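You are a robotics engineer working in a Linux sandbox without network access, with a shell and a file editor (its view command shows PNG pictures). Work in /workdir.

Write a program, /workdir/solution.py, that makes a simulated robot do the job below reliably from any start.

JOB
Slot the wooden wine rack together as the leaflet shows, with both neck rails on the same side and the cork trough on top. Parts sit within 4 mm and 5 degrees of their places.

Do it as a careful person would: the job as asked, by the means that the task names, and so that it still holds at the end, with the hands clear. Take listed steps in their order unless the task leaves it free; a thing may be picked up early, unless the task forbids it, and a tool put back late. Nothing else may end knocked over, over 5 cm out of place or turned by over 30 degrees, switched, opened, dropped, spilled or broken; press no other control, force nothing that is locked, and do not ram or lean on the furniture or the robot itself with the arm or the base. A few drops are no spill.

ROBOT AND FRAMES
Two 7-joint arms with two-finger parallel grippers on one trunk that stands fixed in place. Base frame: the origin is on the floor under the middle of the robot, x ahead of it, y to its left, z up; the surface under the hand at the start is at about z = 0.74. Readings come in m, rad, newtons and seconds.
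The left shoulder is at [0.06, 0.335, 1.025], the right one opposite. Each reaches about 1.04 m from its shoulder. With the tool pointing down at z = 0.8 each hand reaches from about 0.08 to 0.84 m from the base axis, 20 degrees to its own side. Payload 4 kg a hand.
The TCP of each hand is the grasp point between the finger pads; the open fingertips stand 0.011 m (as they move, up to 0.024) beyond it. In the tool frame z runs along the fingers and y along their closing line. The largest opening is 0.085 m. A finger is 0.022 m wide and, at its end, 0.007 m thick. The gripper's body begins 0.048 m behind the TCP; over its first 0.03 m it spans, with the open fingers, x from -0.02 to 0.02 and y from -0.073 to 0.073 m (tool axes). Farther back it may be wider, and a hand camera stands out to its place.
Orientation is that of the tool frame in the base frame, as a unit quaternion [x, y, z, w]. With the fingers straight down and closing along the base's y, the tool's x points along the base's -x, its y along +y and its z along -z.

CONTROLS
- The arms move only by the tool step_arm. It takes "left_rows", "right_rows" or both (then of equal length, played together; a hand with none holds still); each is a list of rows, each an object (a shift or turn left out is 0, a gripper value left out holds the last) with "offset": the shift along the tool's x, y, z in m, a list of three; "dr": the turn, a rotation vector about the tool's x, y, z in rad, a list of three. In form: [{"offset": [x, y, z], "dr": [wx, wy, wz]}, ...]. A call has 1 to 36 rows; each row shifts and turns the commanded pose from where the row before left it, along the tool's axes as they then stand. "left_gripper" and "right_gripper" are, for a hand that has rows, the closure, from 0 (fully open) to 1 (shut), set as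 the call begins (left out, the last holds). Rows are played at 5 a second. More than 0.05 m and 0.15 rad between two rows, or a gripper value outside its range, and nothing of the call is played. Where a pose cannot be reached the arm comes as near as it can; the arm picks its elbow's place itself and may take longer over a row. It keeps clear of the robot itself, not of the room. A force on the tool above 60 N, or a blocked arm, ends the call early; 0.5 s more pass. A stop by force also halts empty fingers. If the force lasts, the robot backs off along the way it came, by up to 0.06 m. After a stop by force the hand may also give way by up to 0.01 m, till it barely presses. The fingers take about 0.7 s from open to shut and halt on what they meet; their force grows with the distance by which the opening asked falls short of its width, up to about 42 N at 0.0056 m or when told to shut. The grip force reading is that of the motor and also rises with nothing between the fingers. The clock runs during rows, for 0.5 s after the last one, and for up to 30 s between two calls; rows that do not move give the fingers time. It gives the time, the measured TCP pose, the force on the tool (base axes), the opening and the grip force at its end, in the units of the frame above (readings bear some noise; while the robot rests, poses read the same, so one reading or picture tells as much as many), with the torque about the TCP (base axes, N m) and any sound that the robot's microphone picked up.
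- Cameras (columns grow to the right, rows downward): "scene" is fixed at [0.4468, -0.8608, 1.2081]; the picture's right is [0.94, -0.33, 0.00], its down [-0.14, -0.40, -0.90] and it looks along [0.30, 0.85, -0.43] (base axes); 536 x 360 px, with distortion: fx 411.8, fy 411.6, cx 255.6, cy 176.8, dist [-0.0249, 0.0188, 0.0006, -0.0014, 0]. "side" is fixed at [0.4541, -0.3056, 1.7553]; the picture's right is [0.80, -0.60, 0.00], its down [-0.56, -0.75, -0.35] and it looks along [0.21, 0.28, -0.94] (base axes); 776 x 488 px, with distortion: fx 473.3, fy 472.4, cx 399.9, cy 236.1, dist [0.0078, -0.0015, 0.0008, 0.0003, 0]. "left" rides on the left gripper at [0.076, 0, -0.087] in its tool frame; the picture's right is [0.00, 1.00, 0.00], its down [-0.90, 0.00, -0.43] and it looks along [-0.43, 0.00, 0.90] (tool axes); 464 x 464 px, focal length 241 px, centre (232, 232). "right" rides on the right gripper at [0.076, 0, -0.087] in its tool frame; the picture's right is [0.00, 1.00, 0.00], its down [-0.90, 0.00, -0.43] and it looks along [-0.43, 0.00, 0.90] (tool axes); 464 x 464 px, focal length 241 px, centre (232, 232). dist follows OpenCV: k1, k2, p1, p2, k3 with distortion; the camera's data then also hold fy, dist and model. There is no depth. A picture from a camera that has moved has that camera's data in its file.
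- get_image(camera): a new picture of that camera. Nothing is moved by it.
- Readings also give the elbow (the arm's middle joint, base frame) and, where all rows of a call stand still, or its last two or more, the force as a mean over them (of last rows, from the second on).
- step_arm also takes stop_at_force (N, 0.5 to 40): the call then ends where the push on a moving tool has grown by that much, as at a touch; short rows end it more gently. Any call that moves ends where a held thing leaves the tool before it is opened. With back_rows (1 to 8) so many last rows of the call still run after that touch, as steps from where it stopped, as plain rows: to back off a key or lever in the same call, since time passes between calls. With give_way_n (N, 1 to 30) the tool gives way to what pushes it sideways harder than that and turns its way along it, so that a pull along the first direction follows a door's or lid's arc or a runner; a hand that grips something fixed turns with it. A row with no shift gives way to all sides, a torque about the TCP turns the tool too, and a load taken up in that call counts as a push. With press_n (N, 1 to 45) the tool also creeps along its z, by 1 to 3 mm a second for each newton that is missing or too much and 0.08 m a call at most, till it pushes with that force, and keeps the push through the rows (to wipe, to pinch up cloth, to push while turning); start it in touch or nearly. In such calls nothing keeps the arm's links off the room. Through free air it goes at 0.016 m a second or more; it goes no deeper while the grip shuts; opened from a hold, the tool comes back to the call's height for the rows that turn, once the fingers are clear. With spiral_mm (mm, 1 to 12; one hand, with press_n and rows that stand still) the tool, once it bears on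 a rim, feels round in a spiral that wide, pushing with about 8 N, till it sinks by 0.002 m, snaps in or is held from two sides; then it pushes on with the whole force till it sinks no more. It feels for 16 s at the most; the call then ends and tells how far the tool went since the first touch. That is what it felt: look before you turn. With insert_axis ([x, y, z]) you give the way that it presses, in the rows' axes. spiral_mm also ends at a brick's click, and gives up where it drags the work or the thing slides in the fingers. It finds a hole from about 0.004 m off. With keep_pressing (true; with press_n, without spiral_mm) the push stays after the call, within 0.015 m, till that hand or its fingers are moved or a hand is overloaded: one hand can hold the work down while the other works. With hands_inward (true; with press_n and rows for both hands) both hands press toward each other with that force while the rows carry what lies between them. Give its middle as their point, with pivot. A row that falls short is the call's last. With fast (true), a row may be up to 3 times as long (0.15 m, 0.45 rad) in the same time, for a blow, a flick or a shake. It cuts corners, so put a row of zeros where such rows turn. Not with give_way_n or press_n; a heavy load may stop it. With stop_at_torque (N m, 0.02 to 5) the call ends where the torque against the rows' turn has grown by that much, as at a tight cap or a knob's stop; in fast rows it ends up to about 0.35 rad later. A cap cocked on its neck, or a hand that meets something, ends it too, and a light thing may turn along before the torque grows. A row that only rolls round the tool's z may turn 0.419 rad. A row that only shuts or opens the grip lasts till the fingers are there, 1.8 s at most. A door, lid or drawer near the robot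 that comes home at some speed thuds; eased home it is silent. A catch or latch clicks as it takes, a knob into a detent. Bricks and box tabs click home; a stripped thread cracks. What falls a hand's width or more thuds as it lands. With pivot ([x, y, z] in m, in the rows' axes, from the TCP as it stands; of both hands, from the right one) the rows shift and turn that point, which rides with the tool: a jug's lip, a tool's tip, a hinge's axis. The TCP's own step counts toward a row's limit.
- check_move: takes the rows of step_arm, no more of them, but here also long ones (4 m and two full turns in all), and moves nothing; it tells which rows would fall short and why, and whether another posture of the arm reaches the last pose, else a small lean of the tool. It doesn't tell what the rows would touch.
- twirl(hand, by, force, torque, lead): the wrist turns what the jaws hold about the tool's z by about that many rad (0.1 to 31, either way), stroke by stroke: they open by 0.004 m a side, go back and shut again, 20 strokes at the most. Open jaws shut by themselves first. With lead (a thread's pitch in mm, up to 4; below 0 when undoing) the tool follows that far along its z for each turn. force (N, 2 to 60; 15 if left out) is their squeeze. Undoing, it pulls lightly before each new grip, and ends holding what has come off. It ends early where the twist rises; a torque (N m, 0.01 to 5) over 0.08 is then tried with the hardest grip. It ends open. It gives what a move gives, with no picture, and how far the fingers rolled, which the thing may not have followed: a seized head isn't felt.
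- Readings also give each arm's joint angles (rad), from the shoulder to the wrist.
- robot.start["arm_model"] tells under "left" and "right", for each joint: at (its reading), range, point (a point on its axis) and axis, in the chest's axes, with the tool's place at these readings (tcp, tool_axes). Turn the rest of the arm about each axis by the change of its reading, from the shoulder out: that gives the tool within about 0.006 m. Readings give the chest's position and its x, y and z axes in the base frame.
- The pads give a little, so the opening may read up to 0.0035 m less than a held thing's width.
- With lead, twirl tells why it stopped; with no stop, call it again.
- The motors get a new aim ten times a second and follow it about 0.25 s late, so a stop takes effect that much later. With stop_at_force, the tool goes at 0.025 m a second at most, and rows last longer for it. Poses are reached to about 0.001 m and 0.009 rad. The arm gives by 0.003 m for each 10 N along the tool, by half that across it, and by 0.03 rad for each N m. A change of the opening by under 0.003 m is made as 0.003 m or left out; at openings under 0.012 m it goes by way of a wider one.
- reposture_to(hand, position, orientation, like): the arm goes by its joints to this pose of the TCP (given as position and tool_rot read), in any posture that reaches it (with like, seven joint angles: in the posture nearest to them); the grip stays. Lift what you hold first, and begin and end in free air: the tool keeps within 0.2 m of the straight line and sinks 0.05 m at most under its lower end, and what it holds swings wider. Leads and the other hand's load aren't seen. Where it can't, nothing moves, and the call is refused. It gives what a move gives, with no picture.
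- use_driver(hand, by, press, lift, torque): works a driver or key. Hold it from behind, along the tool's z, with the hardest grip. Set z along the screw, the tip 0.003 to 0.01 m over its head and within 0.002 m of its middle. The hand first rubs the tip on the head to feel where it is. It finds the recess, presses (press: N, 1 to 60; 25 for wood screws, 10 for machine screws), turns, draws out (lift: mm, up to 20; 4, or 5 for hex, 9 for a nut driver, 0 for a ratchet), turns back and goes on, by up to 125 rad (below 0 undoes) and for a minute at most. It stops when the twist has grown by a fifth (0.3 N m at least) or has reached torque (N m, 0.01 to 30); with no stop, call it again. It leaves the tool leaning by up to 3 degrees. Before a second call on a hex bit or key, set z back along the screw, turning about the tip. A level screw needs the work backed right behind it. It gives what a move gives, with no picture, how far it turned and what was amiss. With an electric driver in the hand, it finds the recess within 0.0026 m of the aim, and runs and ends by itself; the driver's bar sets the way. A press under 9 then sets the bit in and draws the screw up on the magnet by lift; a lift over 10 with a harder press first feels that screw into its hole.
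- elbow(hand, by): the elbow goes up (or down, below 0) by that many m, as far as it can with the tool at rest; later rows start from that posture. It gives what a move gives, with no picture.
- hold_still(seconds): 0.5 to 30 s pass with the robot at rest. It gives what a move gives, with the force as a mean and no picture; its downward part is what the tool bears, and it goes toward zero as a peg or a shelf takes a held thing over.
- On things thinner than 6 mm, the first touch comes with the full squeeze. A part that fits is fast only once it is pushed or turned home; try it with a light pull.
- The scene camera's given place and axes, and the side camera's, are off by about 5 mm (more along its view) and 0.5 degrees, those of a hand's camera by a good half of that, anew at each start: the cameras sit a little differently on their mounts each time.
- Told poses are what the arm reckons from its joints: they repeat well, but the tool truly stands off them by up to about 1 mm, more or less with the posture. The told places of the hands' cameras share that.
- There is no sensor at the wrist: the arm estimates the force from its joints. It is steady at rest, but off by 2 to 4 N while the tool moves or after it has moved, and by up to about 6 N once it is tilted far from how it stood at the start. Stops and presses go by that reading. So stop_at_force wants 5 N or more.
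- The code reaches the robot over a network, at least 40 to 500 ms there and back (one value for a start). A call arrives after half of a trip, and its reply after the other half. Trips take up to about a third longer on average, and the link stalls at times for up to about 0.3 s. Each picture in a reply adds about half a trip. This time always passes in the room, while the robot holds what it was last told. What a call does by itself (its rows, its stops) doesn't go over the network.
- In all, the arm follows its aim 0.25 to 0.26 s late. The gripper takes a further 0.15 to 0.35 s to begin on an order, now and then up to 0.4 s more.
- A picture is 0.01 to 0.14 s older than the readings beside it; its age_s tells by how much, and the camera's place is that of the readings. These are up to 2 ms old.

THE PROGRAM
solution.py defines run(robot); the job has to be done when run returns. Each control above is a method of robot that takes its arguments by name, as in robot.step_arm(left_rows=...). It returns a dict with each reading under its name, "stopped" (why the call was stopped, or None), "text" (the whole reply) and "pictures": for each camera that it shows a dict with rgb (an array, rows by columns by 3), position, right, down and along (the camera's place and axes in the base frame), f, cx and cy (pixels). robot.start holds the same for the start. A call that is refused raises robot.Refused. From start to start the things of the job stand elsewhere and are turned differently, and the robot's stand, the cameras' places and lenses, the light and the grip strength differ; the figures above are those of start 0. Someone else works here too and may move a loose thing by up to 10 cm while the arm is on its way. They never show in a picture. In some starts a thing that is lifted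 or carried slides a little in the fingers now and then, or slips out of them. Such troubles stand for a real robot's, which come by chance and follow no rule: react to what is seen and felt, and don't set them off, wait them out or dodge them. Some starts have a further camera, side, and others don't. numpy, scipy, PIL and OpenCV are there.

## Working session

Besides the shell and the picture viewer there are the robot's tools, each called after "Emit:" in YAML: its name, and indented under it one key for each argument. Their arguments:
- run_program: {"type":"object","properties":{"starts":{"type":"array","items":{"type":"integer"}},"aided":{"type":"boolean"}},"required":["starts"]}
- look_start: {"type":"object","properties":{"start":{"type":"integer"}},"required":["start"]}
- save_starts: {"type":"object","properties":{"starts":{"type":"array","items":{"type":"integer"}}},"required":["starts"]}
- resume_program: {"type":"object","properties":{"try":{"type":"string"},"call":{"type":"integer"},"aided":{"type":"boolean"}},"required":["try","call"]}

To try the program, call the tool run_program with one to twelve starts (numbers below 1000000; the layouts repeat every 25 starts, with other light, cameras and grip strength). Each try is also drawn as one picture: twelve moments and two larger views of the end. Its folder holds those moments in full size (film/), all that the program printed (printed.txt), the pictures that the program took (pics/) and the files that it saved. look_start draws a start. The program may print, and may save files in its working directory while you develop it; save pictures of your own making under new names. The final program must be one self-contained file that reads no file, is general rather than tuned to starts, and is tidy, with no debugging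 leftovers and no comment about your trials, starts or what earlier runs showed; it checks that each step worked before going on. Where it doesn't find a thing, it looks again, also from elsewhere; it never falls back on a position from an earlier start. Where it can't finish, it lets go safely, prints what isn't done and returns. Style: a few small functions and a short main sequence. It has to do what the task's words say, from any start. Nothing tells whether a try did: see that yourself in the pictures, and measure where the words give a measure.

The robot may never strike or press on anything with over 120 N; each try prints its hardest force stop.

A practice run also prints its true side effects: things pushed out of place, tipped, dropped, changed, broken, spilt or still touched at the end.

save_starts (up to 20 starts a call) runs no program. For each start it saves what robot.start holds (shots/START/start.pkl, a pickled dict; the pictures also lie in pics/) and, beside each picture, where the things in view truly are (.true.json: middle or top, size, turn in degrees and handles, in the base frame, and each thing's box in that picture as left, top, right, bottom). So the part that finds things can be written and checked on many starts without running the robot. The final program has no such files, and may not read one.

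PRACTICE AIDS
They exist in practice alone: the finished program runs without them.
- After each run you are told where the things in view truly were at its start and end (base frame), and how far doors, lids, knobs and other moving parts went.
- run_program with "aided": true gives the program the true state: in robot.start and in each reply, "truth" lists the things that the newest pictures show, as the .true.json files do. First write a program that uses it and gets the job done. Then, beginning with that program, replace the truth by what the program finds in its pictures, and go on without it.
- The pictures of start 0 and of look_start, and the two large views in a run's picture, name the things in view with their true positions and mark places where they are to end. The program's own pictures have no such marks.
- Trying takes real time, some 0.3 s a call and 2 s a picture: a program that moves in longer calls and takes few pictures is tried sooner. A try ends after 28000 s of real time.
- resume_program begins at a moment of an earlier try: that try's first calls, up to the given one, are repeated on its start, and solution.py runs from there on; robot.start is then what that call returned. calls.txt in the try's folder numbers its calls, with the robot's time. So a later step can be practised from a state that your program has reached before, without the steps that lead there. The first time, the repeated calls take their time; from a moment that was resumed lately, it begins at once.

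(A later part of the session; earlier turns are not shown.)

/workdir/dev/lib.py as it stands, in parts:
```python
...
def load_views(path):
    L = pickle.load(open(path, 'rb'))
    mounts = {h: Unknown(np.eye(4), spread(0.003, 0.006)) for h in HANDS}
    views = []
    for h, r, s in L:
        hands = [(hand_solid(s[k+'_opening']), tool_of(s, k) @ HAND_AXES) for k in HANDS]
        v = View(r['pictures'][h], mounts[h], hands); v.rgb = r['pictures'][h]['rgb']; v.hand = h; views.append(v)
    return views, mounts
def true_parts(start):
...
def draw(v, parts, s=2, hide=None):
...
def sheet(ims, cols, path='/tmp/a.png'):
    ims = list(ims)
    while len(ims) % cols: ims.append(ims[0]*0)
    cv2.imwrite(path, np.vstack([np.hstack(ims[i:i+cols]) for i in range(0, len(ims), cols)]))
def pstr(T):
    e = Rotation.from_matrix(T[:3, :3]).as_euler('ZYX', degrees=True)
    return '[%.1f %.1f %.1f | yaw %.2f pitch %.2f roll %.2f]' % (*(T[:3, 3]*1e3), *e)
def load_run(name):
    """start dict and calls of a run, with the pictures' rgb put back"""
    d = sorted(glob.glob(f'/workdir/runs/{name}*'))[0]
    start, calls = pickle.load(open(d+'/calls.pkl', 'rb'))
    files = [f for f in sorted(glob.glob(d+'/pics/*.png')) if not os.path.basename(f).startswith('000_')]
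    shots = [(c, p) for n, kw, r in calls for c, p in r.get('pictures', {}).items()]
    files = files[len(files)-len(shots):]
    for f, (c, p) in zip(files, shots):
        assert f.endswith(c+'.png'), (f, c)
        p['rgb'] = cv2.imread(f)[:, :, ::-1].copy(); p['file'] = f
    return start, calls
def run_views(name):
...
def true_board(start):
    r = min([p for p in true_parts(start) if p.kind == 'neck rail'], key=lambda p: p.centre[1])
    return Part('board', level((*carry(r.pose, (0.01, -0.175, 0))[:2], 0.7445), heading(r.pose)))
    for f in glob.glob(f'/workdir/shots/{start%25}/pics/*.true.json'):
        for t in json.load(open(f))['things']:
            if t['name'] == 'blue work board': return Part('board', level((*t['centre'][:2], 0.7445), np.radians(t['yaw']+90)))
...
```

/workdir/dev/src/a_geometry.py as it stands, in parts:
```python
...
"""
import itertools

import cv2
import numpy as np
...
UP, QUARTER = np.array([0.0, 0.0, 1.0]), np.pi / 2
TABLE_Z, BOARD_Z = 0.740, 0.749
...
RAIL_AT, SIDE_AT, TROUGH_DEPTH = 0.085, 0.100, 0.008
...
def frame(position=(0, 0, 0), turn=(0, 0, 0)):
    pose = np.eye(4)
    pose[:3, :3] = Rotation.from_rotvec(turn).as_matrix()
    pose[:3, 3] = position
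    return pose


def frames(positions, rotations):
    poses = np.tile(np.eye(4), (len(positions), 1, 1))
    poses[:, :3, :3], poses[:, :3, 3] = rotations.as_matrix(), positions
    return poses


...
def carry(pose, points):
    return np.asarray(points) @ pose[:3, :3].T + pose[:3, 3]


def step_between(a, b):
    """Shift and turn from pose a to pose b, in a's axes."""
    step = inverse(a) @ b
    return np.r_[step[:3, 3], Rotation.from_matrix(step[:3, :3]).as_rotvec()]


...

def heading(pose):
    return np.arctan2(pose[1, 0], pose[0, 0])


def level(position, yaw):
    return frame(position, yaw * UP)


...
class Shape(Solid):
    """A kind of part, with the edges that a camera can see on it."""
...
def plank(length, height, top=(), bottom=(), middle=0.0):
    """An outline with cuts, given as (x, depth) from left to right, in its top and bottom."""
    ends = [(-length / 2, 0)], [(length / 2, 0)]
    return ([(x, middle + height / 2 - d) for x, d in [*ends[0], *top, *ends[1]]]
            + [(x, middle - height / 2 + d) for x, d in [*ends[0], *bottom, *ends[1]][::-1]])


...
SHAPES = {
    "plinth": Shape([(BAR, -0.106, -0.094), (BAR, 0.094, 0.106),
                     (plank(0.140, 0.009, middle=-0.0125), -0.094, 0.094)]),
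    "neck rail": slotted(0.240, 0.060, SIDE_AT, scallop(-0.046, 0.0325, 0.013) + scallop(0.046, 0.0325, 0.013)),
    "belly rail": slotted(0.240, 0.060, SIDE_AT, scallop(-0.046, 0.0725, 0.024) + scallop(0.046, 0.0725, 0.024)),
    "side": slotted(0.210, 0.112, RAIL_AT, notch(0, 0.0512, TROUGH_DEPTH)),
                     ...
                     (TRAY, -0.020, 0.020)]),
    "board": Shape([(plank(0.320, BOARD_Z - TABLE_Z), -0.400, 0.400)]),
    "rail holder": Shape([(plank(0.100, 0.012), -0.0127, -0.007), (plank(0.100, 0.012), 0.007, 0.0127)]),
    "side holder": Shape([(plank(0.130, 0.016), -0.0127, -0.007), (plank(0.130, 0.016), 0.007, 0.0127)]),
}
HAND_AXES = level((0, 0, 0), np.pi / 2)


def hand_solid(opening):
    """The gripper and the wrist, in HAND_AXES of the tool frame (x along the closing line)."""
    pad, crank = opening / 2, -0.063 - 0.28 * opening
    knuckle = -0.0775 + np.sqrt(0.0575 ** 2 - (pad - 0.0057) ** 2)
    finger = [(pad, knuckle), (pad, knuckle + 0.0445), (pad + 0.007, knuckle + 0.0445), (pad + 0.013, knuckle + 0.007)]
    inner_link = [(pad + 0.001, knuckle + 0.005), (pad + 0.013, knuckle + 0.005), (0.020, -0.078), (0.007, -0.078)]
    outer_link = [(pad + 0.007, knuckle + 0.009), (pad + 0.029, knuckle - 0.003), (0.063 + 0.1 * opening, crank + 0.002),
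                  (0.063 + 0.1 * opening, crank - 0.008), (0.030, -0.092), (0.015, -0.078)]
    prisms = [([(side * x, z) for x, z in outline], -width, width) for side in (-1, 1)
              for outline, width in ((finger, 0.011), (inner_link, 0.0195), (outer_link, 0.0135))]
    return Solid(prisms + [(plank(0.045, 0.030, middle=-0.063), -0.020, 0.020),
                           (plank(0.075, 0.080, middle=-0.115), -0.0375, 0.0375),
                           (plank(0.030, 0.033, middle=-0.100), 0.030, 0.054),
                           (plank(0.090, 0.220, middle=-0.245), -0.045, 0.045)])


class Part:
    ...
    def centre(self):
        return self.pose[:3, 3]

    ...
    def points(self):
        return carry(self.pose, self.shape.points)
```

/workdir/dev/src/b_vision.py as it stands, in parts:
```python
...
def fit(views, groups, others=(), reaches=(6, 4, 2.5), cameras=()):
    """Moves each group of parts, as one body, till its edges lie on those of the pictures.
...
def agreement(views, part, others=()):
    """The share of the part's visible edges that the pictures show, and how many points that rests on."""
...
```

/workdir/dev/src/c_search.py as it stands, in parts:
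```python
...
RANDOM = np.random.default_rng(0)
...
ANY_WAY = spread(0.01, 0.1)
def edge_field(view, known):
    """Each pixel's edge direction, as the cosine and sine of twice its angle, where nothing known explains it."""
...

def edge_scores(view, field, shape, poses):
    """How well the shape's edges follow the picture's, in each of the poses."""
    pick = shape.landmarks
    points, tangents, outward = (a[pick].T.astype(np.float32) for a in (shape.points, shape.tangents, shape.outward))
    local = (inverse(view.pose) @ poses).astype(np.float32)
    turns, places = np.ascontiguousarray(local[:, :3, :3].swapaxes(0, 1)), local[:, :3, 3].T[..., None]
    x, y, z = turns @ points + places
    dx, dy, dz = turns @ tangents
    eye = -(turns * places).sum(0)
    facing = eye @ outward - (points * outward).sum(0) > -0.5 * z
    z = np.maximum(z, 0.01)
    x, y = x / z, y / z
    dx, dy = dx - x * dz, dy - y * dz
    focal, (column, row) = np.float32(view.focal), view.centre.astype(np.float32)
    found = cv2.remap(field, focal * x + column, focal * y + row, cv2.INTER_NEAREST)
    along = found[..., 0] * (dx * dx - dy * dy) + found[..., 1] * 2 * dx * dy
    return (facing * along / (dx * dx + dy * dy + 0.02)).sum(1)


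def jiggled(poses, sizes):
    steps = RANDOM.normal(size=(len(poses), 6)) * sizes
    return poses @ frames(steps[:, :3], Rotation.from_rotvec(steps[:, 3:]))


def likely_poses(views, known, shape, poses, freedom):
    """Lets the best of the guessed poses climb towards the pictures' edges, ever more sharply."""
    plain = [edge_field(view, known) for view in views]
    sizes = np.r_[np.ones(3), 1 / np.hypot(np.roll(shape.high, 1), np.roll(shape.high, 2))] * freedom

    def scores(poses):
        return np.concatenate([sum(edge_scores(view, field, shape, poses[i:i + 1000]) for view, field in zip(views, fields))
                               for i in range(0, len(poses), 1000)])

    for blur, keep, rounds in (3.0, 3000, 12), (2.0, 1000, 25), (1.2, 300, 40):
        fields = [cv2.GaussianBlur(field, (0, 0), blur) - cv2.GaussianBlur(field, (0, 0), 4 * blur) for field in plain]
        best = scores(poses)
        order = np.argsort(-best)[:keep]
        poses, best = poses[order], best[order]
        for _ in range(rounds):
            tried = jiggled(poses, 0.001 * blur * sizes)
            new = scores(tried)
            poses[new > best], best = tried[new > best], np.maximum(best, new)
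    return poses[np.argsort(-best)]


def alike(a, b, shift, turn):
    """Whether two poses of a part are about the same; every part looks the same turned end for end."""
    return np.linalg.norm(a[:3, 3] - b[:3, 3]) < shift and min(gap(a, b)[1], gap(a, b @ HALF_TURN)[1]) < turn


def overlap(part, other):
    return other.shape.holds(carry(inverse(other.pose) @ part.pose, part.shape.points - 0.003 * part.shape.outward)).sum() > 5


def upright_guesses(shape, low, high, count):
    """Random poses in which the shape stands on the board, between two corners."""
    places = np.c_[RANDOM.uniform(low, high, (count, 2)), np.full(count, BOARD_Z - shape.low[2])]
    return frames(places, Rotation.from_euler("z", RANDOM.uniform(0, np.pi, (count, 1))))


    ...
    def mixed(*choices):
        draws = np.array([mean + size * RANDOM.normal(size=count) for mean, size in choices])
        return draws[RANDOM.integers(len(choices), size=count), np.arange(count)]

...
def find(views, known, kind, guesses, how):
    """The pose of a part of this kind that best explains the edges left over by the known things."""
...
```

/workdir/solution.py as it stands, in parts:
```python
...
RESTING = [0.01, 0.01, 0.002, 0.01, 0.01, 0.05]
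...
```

```bash
cd /workdir
cat > dev/sets.py <<'EOF'
exec(open('/workdir/dev/lib.py').read())
def survey_sets():
    out=[]
    for f in sorted(glob.glob('/workdir/runs/00[45]_start*/log.pkl')): out.append((f.split('/')[-2], lambda f=f: load_views(f)))
    for d in sorted(glob.glob('/workdir/runs/0[01][09]_start*/calls.pkl')):
        n=d.split('/')[-2]
        def get(n=n):
            V,m=run_views(n+'/'); return [V[k] for k in sorted(V)[:8]],m
        out.append((n,get))
    return out
EOF
cat > /tmp/b1.py <<'EOF'
exec(open('/workdir/dev/sets.py').read())
for name,get in survey_sets():
    st=int(name.split('start')[1])
    try: views,m=get()
    except Exception as e: print(name,'ERR',e); continue
    t=time.time(); n=60000
    g=frames(np.c_[RANDOM.uniform((0.55,-0.25),(0.85,0.2),(n,2)),np.full(n,0.7445)],Rotation.from_euler('z',RANDOM.normal(0,0.1,(n,1))))
    b=find(views,[],'board',g,RESTING); T=true_board(st)
    print(name,len(views),np.round(step_between(T.pose,b.pose)*1e3,1),'%.2f(%d)'%agreement(views,b),'yaw %.1f'%np.degrees(heading(b.pose)),'%.0fs'%(time.time()-t),flush=True)
EOF
python3 /tmp/b1.py
```

```text
004_start0 13 [ 1.9  2.4  0.4  5.2 -0.2  9.6] 0.57(3974) yaw -1.5 5s
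005_start11 8 [-38.3  -5.4  -0.3  -0.5   0.1  36.1] 0.65(1665) yaw 0.1 2s
005_start13 8 [ 1.1 -0.9 -1.2 -1.   2.9  2.2] 0.60(3521) yaw 0.1 4s
005_start14 8 [-0.1  2.5  2.   2.4 -0.9 -0.8] 0.71(3503) yaw -0.0 3s
005_start17 8 [-1.6 -2.2 -3.2 -1.   2.5 -3.1] 0.66(3511) yaw -1.2 3s
005_start23 8 [   1.2 -220.6   -0.2   -0.1   -0.     1.9] 0.57(1944) yaw 1.1 2s
005_start31 8 [ 0.5  2.2 -3.3 -1.6  1.3 15.6] 0.53(3494) yaw -0.1 4s
005_start33 8 [  0.4  -1.3  -1.4   1.3   2.  -11.5] 0.56(3352) yaw 0.3 3s
005_start44 8 [ 1.7 -0.9 -2.1 -4.1  0.3 -6.8] 0.50(3209) yaw -1.4 3s
005_start49 8 [-1.4 -2.8 -3.1 -1.9  2.1 -4.5] 0.65(3515) yaw -3.3 3s
005_start7 8 [31.3 -3.1  0.4 -0.   0.2 -0.9] 0.53(3382) yaw -0.1 3s
009_start13 ERR [Errno 20] Not a directory: '/workdir/runs/009_start13/calls.pkl/calls.pkl'
009_start7 ERR [Errno 20] Not a directory: '/workdir/runs/009_start7/calls.pkl/calls.pkl'
010_start1 ERR [Errno 20] Not a directory: '/workdir/runs/010_start1/calls.pkl/calls.pkl'
010_start10 ERR [Errno 20] Not a directory: '/workdir/runs/010_start10/calls.pkl/calls.pkl'
010_start12 ERR [Errno 20] Not a directory: '/workdir/runs/010_start12/calls.pkl/calls.pkl'
010_start15 ERR [Errno 20] Not a directory: '/workdir/runs/010_start15/calls.pkl/calls.pkl'
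010_start16 ERR [Errno 20] Not a directory: '/workdir/runs/010_start16/calls.pkl/calls.pkl'
010_start2 ERR [Errno 20] Not a directory: '/workdir/runs/010_start2/calls.pkl/calls.pkl'
010_start4 ERR [Errno 20] Not a directory: '/workdir/runs/010_start4/calls.pkl/calls.pkl'
010_start5 ERR [Errno 20] Not a directory: '/workdir/runs/010_start5/calls.pkl/calls.pkl'
010_start6 ERR [Errno 20] Not a directory: '/workdir/runs/010_start6/calls.pkl/calls.pkl'
010_start8 ERR [Errno 20] Not a directory: '/workdir/runs/010_start8/calls.pkl/calls.pkl'
010_start9 ERR [Errno 20] Not a directory: '/workdir/runs/010_start9/calls.pkl/calls.pkl'
```

```bash
cd /workdir; sed -i "s#d = sorted(glob.glob(f'/workdir/runs/{name}\*'))\[0\]#d = (glob.glob(f'/workdir/runs/{name}') or sorted(glob.glob(f'/workdir/runs/{name}*')))[0]#" dev/lib.py dev/replay.py; sed -i "s#run_views(n+'/')#run_views(n)#" dev/sets.py
cat > /tmp/b2.py <<'EOF'
exec(open('/workdir/dev/sets.py').read())
def standing(shape, count):
    yaw=np.where(RANDOM.random(count)<0.5, RANDOM.normal(0,0.06,count), RANDOM.uniform(0,np.pi,count))
    return frames(np.c_[RANDOM.uniform((0.55,-0.62),(0.85,0.45),(count,2)),np.full(count,BOARD_Z-shape.low[2])],Rotation.from_euler('z',yaw[:,None]))
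S=survey_sets()
for name,get in S[int(sys.argv[1])::int(sys.argv[2])]:
    st=int(name.split('start')[1]); views,m=get(); views=views[-8:] if len(views)>8 else views
    t=time.time(); known=[]; T=true_parts(st); s=name
    for kind in ['side','plinth','side','belly rail','neck rail','side','side','belly rail','neck rail','trough']:
        p=find(views,known,kind,standing(SHAPES[kind],100000),RESTING)
        if p is None: s+=' %s:None'%kind[:2]; continue
        e=min(np.linalg.norm(p.centre-q.centre) for q in T if q.kind==kind)
        s+=' %s:%.0f/%.2f'%(kind[:2],e*1e3,agreement(views,p,known)[0]); known.append(p)
        if len(known) in (2,5): fit(views,[([q],RESTING) for q in known],reaches=(6,4,2.5),cameras=[v.wobble for v in views]+list(m.values()))
    print(s,'%.0fs'%(time.time()-t),flush=True)
EOF
export OMP_NUM_THREADS=1 OPENBLAS_NUM_THREADS=1; (python3 /tmp/b2.py 0 4 > /tmp/o1 2>&1 & python3 /tmp/b2.py 1 4 > /tmp/o2 2>&1; wait); cat /tmp/o1 /tmp/o2
```

```text
004_start0 si:2/0.73 pl:2/0.56 si:1/0.86 be:119/0.61 ne:2/0.72 si:0/0.85 si:1/0.79 be:2/0.87 ne:121/0.54 tr:513/0.21 31s
005_start17 si:4/0.72 pl:3/0.70 si:2/0.86 be:1/0.82 ne:2/0.88 si:2/0.88 si:2/0.84 be:1/0.79 ne:1/0.89 tr:2/0.80 34s
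005_start44 si:3/0.61 pl:4/0.55 si:1/0.83 be:1/0.82 ne:1/0.83 si:1/0.84 si:1/0.85 be:2/0.89 ne:2/0.87 tr:3/0.43 35s
009_start7 si:3/0.76 pl:7/0.55 si:2/0.78 be:3/0.72 ne:4/0.87 si:1/0.84 si:1/0.77 be:3/0.85 ne:3/0.86 tr:511/0.26 36s
010_start15 si:1/0.83 pl:7/0.65 si:1/0.76 be:2/0.85 ne:2/0.84 si:2/0.85 si:1/0.83 be:1/0.90 ne:2/0.93 tr:1/0.77 39s
010_start5 si:5/0.70 pl:3/0.49 si:0/0.83 be:2/0.79 ne:1/0.83 si:0/0.86 si:1/0.89 be:1/0.84 ne:1/0.82 tr:1/0.81 38s
005_start11 si:342/0.51 pl:333/0.40 si:356/0.25 be:205/0.58 ne:242/0.30 si:431/0.32 si:389/0.26 be:None ne:175/0.29 tr:None 24s
005_start23 si:344/0.57 pl:306/0.32 si:325/0.32 be:None ne:98/0.24 si:541/0.28 si:357/0.22 be:None ne:None tr:None 23s
005_start49 si:5/0.64 pl:6/0.85 si:2/0.81 be:2/0.73 ne:4/0.87 si:2/0.85 si:2/0.92 be:2/0.72 ne:3/0.91 tr:1/0.54 36s
010_start1 si:2/0.70 pl:4/0.66 si:1/0.81 be:0/0.84 ne:1/0.87 si:1/0.79 si:1/0.91 be:0/0.87 ne:0/0.85 tr:1/0.84 37s
010_start16 si:3/0.57 pl:6/0.78 si:2/0.80 be:1/0.72 ne:4/0.85 si:2/0.83 si:1/0.77 be:60/0.62 ne:250/0.28 tr:2/0.72 39s
010_start6 si:3/0.66 pl:1/0.69 si:1/0.88 be:1/0.81 ne:1/0.85 si:1/0.87 si:1/0.85 be:2/0.83 ne:1/0.84 tr:1/0.83 38s
```

```bash
cd /workdir; cp -r dev/src dev/src_old2; python3 - <<'EOF'
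import re
p='/workdir/dev/src/a_geometry.py'; s=open(p).read()
s=s.replace("import itertools\n","import itertools\nfrom collections import namedtuple\n")
s=s.replace('''def heading(pose):''','''def backed(tool, distance):
    return tool @ frame((0, 0, -distance))


def heading(pose):''')
s=s.replace('''    "board": Shape([(plank(0.320, BOARD_Z - TABLE_Z), -0.400, 0.400)]),\n''','')
s=s.replace('''def hand_solid(opening):
    """The gripper and the wrist, in HAND_AXES of the tool frame (x along the closing line)."""
    pad, crank = opening / 2, -0.063 - 0.28 * opening
    knuckle = -0.0775 + np.sqrt(0.0575 ** 2 - (pad - 0.0057) ** 2)
    finger = [(pad, knuckle), (pad, knuckle + 0.0445), (pad + 0.007, knuckle + 0.0445), (pad + 0.013, knuckle + 0.007)]
''','''def fingertip(opening):
    """How far the fingertips stand beyond the TCP."""
    return np.sqrt(0.0575 ** 2 - (opening / 2 - 0.0057) ** 2) - 0.033


def hand_solid(opening):
    """The gripper and the wrist, in HAND_AXES of the tool frame (x along the closing line)."""
    pad, tip, crank = opening / 2, fingertip(opening), -0.063 - 0.28 * opening
    knuckle = tip - 0.0445
    finger = [(pad, knuckle), (pad, tip), (pad + 0.007, tip), (pad + 0.013, knuckle + 0.007)]
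''')
s=s.replace('''        return carry(self.pose, self.shape.points)
''','''        return carry(self.pose, self.shape.points)

    @property
    def upright(self):
        return self.pose[2, 2] > 0.999
''')
open(p,'w').write(s)

p='/workdir/dev/src/c_search.py'; s=open(p).read()
s=s[:s.index('def upright_guesses')]+'''def mixed(count, *choices):
    """Random numbers, each from one of several normal distributions (mean, size)."""
    draws = np.array([mean + size * RANDOM.normal(size=count) for mean, size in choices])
    return draws[RANDOM.integers(len(choices), size=count), np.arange(count)]


def standing_guesses(shape, count=100000):
    """Random poses in which the shape stands anywhere in front of the robot."""
    places = np.c_[RANDOM.uniform((0.55, -0.65), (0.90, 0.50), (count, 2)), np.full(count, BOARD_Z - shape.low[2])]
    return frames(places, Rotation.from_euler("z", mixed(count, (0, 0.06), (0, 2))[:, None]))


def fallen_guesses(part, count=200000):
    """Random poses in which a lost part may have come to rest, most of them near its last place."""
    yaw = heading(part.pose) + mixed(count, (0, 0.05), (0, 0.2), (0, 2))
    pitch = mixed(count, (0, 0), (0, 0.02), (0, 0.25))
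    roll = mixed(count, (0, 0), (0, 0.6), (0, 2), (QUARTER, 0.2), (-QUARTER, 0.2))
    turns = Rotation.from_euler("ZYX", np.c_[yaw, pitch, roll])
    drop = max(part.points[:, 2].min() - BOARD_Z, 0.06)
    lowest = BOARD_Z + mixed(count, (0, 0), (0, 0), (0.003, 0.009), (0.003, 0.009), (0.6 * drop, 0.4 * drop))
    places = part.centre[:2] + mixed(count, (0.03, 0), (0.07, 0))[:, None] * RANDOM.normal(size=(count, 2))
    return frames(np.c_[places, lowest + np.abs(turns.as_matrix()[:, 2]) @ part.shape.high], turns)


def evidence(views, part, others):
    share, points = agreement(views, part, others)
    return (share - 0.4) * np.sqrt(points)


def candidates(views, known, kind, guesses, freedom):
    """Parts of this kind, or of the other kind of rail, fitted to the edges that the known things leave over."""
    found, seen = [], []
    for pose in likely_poses(views, known, SHAPES[kind], guesses, np.array(freedom) > 0.005):
        if len(found) < 6 and not any(alike(pose, other, 0.006, 0.12) for other in seen):
            seen.append(pose)
            if not any(overlap(Part(kind, pose), other) for other in known):
                found.append(Part(kind, pose))
                fit(views, [(found[-1:], freedom)], known, reaches=(5, 4, 3, 2.5))
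    return [Part(twin, part.pose) for part in found for twin in KIT if twin[-4:] == kind[-4:]]


# ------------------------------------------------------------------ what is known of the work

class Scene:
    """The parts that have been found, the holders they came in, and the parts that went missing."""

    def __init__(self):
        self.parts, self.holders, self.lost = [], [], []

    def around(self, *parts):
        return [other for other in self.parts + self.holders if other not in parts]

    def of_kind(self, kind):
        return [part for part in self.parts if part.kind == kind]

    def missing(self):
        return [kind for kind, count in KIT.items() if len(self.of_kind(kind)) < count]

    @property
    def plinth(self):
        return self.of_kind("plinth")[0]

    def seated(self, kind, place):
        return [part for plinth in self.of_kind("plinth") for part in self.of_kind(kind)
                if alike(part.pose, plinth.pose @ place, 0.003, 0.05)]

    def rack(self, without=None):
        seated = [part for step in STEPS for part in self.seated(*step) if part is not without]
        return self.of_kind("plinth") + seated

    def lose(self, part):
        if part in self.parts:
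            self.parts.remove(part)
            self.lost.append(part)

    def refit(self, views, cameras):
        """Fits the known parts to the pictures, and gives up those that aren't there."""
        rack = self.rack()
        groups = [[part] for part in self.parts if part not in rack] + [rack] * bool(rack)
        if groups:
            fit(views, [(group, RESTING if group[0].upright else ANY_WAY) for group in groups], self.holders, cameras=cameras)
        for part, (share, points) in [(part, agreement(views, part, self.around())) for part in self.parts]:
            if share < 0.6 and points > 100:
                self.lose(part)

    def search(self, views, freedom):
        """Adds those of the missing parts that the pictures clearly show."""
        found = []
        for kind in self.missing():
            fallen = [fallen_guesses(part) for part in self.lost if part.kind == kind and freedom is ANY_WAY]
            guesses = np.concatenate([standing_guesses(SHAPES[kind])] + fallen[-2:])
            found += candidates(views, self.around(), kind, guesses, freedom)
        for part in sorted(found, key=lambda part: -evidence(views, part, self.around())):
            if (part.kind in self.missing() and evidence(views, part, self.around()) > 4
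                    and not any(overlap(part, other) for other in self.around())):
                self.parts.append(part)

    def update(self, views, mounts):
        """The first pictures, where all parts still stand, also calibrate the cameras' mounts."""
        first = not self.holders
        cameras = [view.wobble for view in views] + (mounts if first else [])
        self.refit(views, cameras)
        for freedom in (RESTING, RESTING, ANY_WAY) if first else (ANY_WAY, ANY_WAY):
            if self.missing():
                self.search(views, freedom)
                self.refit(views, cameras)
        self.lost = [part for part in self.lost if part.kind in self.missing()]

    def note_holders(self):
        for part in self.parts:
            kind = part.kind[-4:] + " holder"
            if kind in SHAPES and part.upright:
                self.holders.append(Part(kind, level((*part.centre[:2], BOARD_Z + SHAPES[kind].high[2]), heading(part.pose))))
'''
open(p,'w').write(s)

p='/workdir/dev/src/a_geometry.py'; s=open(p).read()
s=s.replace('''HAND_AXES = level''','''KIT = {"plinth": 1, "side": 4, "neck rail": 2, "belly rail": 2, "trough": 1}
RAIL_Z, SIDE_Z, TIER, TROUGH_Z = 0.023, 0.085, 0.124, 0.269
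STEPS = [(kind, level((x, y, z + lift), yaw)) for lift in (0, TIER) for kind, x, y, z, yaw in (
    ("neck rail", RAIL_AT, 0, RAIL_Z, QUARTER), ("belly rail", -RAIL_AT, 0, RAIL_Z, QUARTER),
    ("side", 0, -SIDE_AT, SIDE_Z, 0), ("side", 0, SIDE_AT, SIDE_Z, 0))] + [("trough", level((0, 0, TROUGH_Z), QUARTER))]
HAND_AXES = level''')
open(p,'w').write(s)
EOF
cat > /tmp/b3.py <<'EOF'
exec(open('/workdir/dev/sets.py').read())
S=[x for x in survey_sets() if x[0] not in('005_start11','005_start23')]
for name,get in S[int(sys.argv[1])::int(sys.argv[2])]:
    st=int(name.split('start')[1]); views,m=get(); views=views[-8:] if len(views)>8 else views
    t=time.time(); T=true_parts(st); s=name; sc=Scene(); sc.update(views,list(m.values()))
    for p in sorted(sc.parts,key=lambda p:p.centre[1]):
        e=min(np.linalg.norm(p.centre-q.centre) for q in T if q.kind==p.kind)
        s+=' %s:%.0f/%.2f'%(p.kind[:2],e*1e3,agreement(views,p,sc.parts)[0])
    print(s,sc.missing(),'%.0fs'%(time.time()-t),flush=True)
EOF
export OMP_NUM_THREADS=1 OPENBLAS_NUM_THREADS=1; (timeout 560 python3 /tmp/b3.py 0 2 > /tmp/o1 2>&1 & timeout 560 python3 /tmp/b3.py 1 2 > /tmp/o2 2>&1; wait); cat /tmp/o1 /tmp/o2
```

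```text
004_start0 si:1/0.85 si:1/0.95 si:1/0.86 pl:1/0.68 ne:2/0.86 ne:2/0.89 ['side', 'belly rail', 'trough'] 47s
005_start14 tr:1/0.84 si:1/0.89 si:1/0.84 si:1/0.91 si:1/0.81 pl:1/0.90 ne:1/0.86 ne:1/0.87 be:1/0.87 be:1/0.85 [] 38s
005_start31 tr:1/0.80 si:1/0.84 si:1/0.91 si:2/0.92 si:1/0.84 pl:2/0.93 ne:1/0.92 ne:2/0.86 be:1/0.90 be:2/0.88 [] 34s
005_start44 si:1/0.86 si:1/0.85 si:1/0.83 si:1/0.88 pl:1/0.88 ne:1/0.84 ne:2/0.87 be:1/0.88 ['belly rail', 'trough'] 49s
005_start7 si:1/0.78 si:1/0.84 si:1/0.88 si:0/0.81 pl:1/0.92 ne:1/0.89 ne:1/0.87 be:1/0.91 be:1/0.89 ['trough'] 34s
009_start7 si:1/0.79 si:1/0.83 si:1/0.88 si:0/0.83 pl:2/0.92 ne:2/0.88 ne:2/0.87 be:2/0.89 be:2/0.86 ['trough'] 35s
010_start10 si:1/0.88 si:1/0.88 si:1/0.91 si:1/0.87 pl:2/0.94 ne:1/0.91 ne:1/0.89 be:1/0.89 be:1/0.82 ['trough'] 37s
010_start15 tr:1/0.77 si:1/0.90 si:0/0.84 si:1/0.90 si:2/0.84 pl:2/0.94 ne:1/0.88 ne:1/0.93 be:1/0.93 be:1/0.91 [] 21s
010_start2 tr:2/0.85 si:1/0.83 si:1/0.91 si:1/0.87 si:1/0.82 pl:2/0.94 ne:2/0.87 ne:2/0.90 be:2/0.90 be:1/0.88 [] 31s
010_start5 tr:0/0.81 si:1/0.90 si:1/0.89 si:0/0.87 si:1/0.89 pl:1/0.94 ne:1/0.83 ne:1/0.90 be:1/0.84 be:1/0.88 [] 30s
010_start8 tr:1/0.79 si:1/0.83 si:1/0.89 si:1/0.86 si:1/0.80 pl:1/0.91 ne:1/0.86 ne:1/0.90 be:1/0.89 ['belly rail'] 43s
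005_start13 tr:2/0.88 si:2/0.92 si:1/0.91 si:2/0.87 si:1/0.89 pl:1/0.91 ne:1/0.73 ne:1/0.77 be:1/0.80 be:2/0.83 [] 23s
005_start17 tr:3/0.80 si:2/0.84 si:2/0.93 si:2/0.89 si:2/0.82 pl:2/0.89 ne:2/0.88 ne:2/0.88 be:2/0.86 be:2/0.87 [] 29s
005_start33 tr:2/0.79 si:2/0.84 si:2/0.93 si:1/0.90 si:2/0.82 pl:1/0.92 ne:1/0.90 ne:1/0.91 be:1/0.84 ['belly rail'] 47s
005_start49 tr:2/0.80 si:2/0.92 si:2/0.85 si:2/0.91 si:2/0.78 pl:4/0.94 ne:3/0.88 ne:2/0.92 be:2/0.86 be:2/0.87 [] 43s
009_start13 tr:2/0.87 si:1/0.93 si:1/0.88 si:1/0.87 si:1/0.90 pl:1/0.90 ne:1/0.67 ne:1/0.79 be:1/0.78 be:2/0.85 [] 22s
010_start1 tr:1/0.84 si:1/0.85 si:1/0.90 si:1/0.92 si:1/0.83 pl:1/0.95 ne:0/0.89 ne:0/0.85 be:1/0.91 be:1/0.87 [] 21s
010_start12 tr:2/0.66 si:1/0.88 si:1/0.86 si:1/0.90 si:1/0.79 pl:0/0.91 ne:1/0.83 ne:1/0.85 be:1/0.84 be:1/0.80 [] 39s
010_start16 tr:2/0.66 si:2/0.84 si:2/0.86 si:3/0.66 pl:4/0.93 ne:3/0.86 ne:4/0.86 be:3/0.90 ['side', 'belly rail'] 46s
010_start4 tr:1/0.82 si:1/0.86 si:1/0.86 si:1/0.78 si:1/0.83 pl:1/0.91 ne:1/0.86 ne:1/0.84 be:0/0.83 be:1/0.88 [] 27s
010_start6 tr:1/0.82 si:1/0.84 si:1/0.89 si:1/0.92 si:1/0.81 pl:1/0.92 ne:1/0.85 ne:1/0.84 be:1/0.88 be:2/0.84 [] 37s
010_start9 si:1/0.85 si:1/0.90 si:1/0.80 si:1/0.84 pl:1/0.91 ne:1/0.87 ne:1/0.88 be:1/0.89 be:1/0.90 ['trough'] 39s
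```

```bash
cd /workdir; cat > /tmp/b4.py <<'EOF'
exec(open('/workdir/dev/sets.py').read())
S=dict(survey_sets()); ims=[]
for name in sys.argv[1:]:
    st=int(name.split('start')[1]); views,m=S[name](); views=views[-8:]
    T=true_parts(st); sc=Scene(); sc.update(views,list(m.values()))
    miss=[q for q in T if min(np.linalg.norm(p.centre-q.centre) for p in sc.parts)>0.01]
    for q in miss:
        fit(views,[([q],RESTING)],sc.parts+miss)
        print(name,'true',q.kind,pstr(q.pose),'%.2f(%d)'%agreement(views,q,sc.parts),[ '%.2f(%d)'%agreement([v],q,sc.parts) for v in views])
        if q.kind=='trough': continue
        F=[edge_field(v,sc.parts) for v in views]; F=[cv2.GaussianBlur(f,(0,0),1.2)-cv2.GaussianBlur(f,(0,0),4.8) for f in F]
        sco=lambda P: sum(edge_scores(v,f,q.shape,P) for v,f in zip(views,F))
        P=likely_poses(views,sc.parts,q.shape,standing_guesses(q.shape),np.array(RESTING)>0.005); seen=[]
        for p in P:
            if not any(alike(p,o,0.006,0.12) for o in seen): seen.append(p)
        print('  true score',sco(q.pose[None]),'modes',len(seen))
        for p in seen[:8]: print('    ',pstr(p)[:40],sco(p[None]))
    ims+= [draw(v,sc.parts,1) for v in views[:4]]
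sheet(ims,4)
EOF
python3 /tmp/b4.py 010_start8 010_start16
```

```text
010_start8 true belly rail [682.7 369.7 779.2 | yaw 0.82 pitch -0.00 roll 0.04] 0.83(1246) ['0.86(406)', '0.00(0)', '0.82(398)', '0.82(260)', '0.00(0)', '0.00(0)', '0.81(182)', '0.00(0)']
  true score [35.91] modes 111
     [864.5 -143.1 779.0 | yaw -88.99 pitch 0 [43.76]
     [862.1 80.5 779.0 | yaw 90.64 pitch 0.00 [43.49]
     [862.0 122.2 779.0 | yaw 90.77 pitch 0.0 [43.15]
     [862.1 86.6 779.0 | yaw 90.78 pitch 0.00 [42.4]
     [862.5 105.2 779.0 | yaw -90.04 pitch 0. [42.39]
     [862.4 65.0 779.0 | yaw 90.41 pitch 0.00 [41.46]
     [862.5 72.1 779.0 | yaw -89.66 pitch 0.0 [41.27]
     [861.3 136.6 779.0 | yaw 90.78 pitch 0.0 [40.91]
```

View /tmp/a.png

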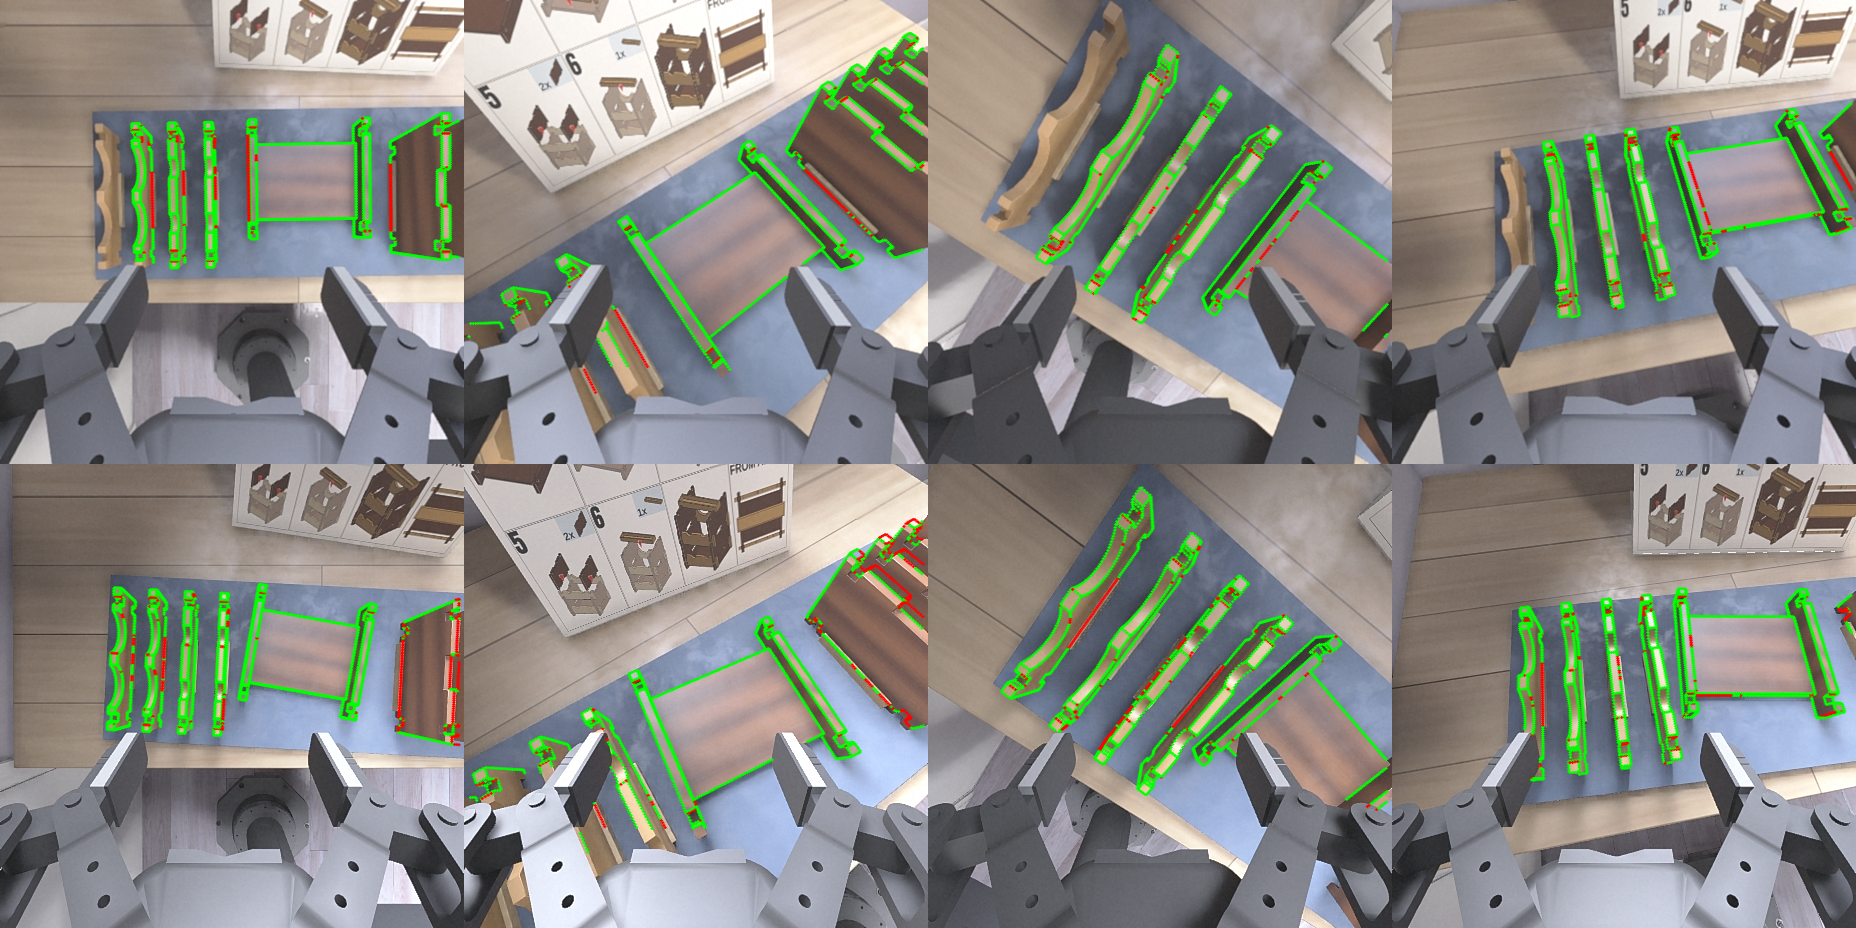

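```bash
cd /workdir; cat > /tmp/b5.py <<'EOF'
exec(open('/workdir/dev/sets.py').read())
src=open('/workdir/dev/src/c_search.py').read()
old="return (facing * along / (dx * dx + dy * dy + 0.02)).sum(1)"
fn=src[src.index('def edge_scores'):src.index('def jiggled')]
V={'sum':old,'min':"g=(facing * along / (dx * dx + dy * dy + 0.02)).reshape(len(poses),2,-1).sum(2); return g[:,0]*0.3+g[:,1]",
 'geo':"return (facing * along / (dx * dx + dy * dy + 0.02)).reshape(len(poses),2,-1).sum(2)"}
lp=src[src.index('def likely_poses'):src.index('def alike')]
lpg=lp.replace("return np.concatenate([sum(","return comb(np.concatenate([sum(").replace("for i in range(0, len(poses), 1000)])","for i in range(0, len(poses), 1000)]))")
def comb(g): return g.min(1)+0.1*g.sum(1)
S=[x for x in survey_sets() if x[0] not in('005_start11','005_start23')]
for name,get in S[int(sys.argv[1])::4]:
    st=int(name.split('start')[1]); views,m=get(); views=views[-8:]
    T=true_parts(st); fit(views,[([p],ANY_WAY if p.kind=='trough' else [0.003, 0.003, 0.001, 0.003, 0.003, 0.02]) for p in T],reaches=(8,6,4,2.5),cameras=[v.wobble for v in views]+list(m.values()))
    s=name
    for q in (T[-1],T[1],T[0]):
        known=[p for p in T if p is not q and p.kind!='trough']; s+=' | '+q.kind[:2]
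        for k,v in V.items():
            exec(fn.replace(old,v)); exec(lpg if k=='geo' else lp)
            P=likely_poses(views,known,q.shape,standing_guesses(q.shape),np.array(RESTING)>0.005); seen=[]
            for p in P:
                if not any(alike(p,o,0.006,0.12) for o in seen): seen.append(p)
            r=[i for i,p in enumerate(seen) if alike(p,q.pose,0.008,0.1)]
            s+=' %s:%s'%(k,r[0] if r else '-')
    print(s,flush=True)
EOF
export OMP_NUM_THREADS=1 OPENBLAS_NUM_THREADS=1; (timeout 560 python3 /tmp/b5.py 0 > /tmp/o1 2>&1 & timeout 560 python3 /tmp/b5.py 2 > /tmp/o2 2>&1; wait); cat /tmp/o1 /tmp/o2
```

```text
004_start0 | be sum:29 min:0 geo:0 | si sum:68 min:58 geo:20 | tr sum:- min:- geo:-
005_start31 | be sum:0 min:0 geo:0 | si sum:0 min:0 geo:0 | tr sum:0 min:0 geo:0
005_start7 | be sum:0 min:0 geo:0 | si sum:12 min:0 geo:0 | tr sum:- min:- geo:50
010_start10 | be sum:0 min:0 geo:0 | si sum:0 min:0 geo:0 | tr sum:- min:- geo:-
010_start2 | be sum:0 min:0 geo:0 | si sum:0 min:0 geo:0 | tr sum:0 min:0 geo:0
010_start8 | be sum:13 min:0 geo:0 | si sum:0 min:0 geo:0 | tr sum:- min:- geo:-
005_start14 | be sum:0 min:0 geo:0 | si sum:0 min:0 geo:0 | tr sum:- min:- geo:-
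005_start44 | be sum:14 min:0 geo:0 | si sum:0 min:0 geo:0 | tr sum:- min:- geo:-
009_start7 | be sum:0 min:0 geo:0 | si sum:9 min:0 geo:0 | tr sum:- min:- geo:39
010_start15 | be sum:0 min:0 geo:0 | si sum:0 min:0 geo:0 | tr sum:0 min:0 geo:0
010_start5 | be sum:0 min:0 geo:0 | si sum:0 min:0 geo:0 | tr sum:- min:- geo:-
```

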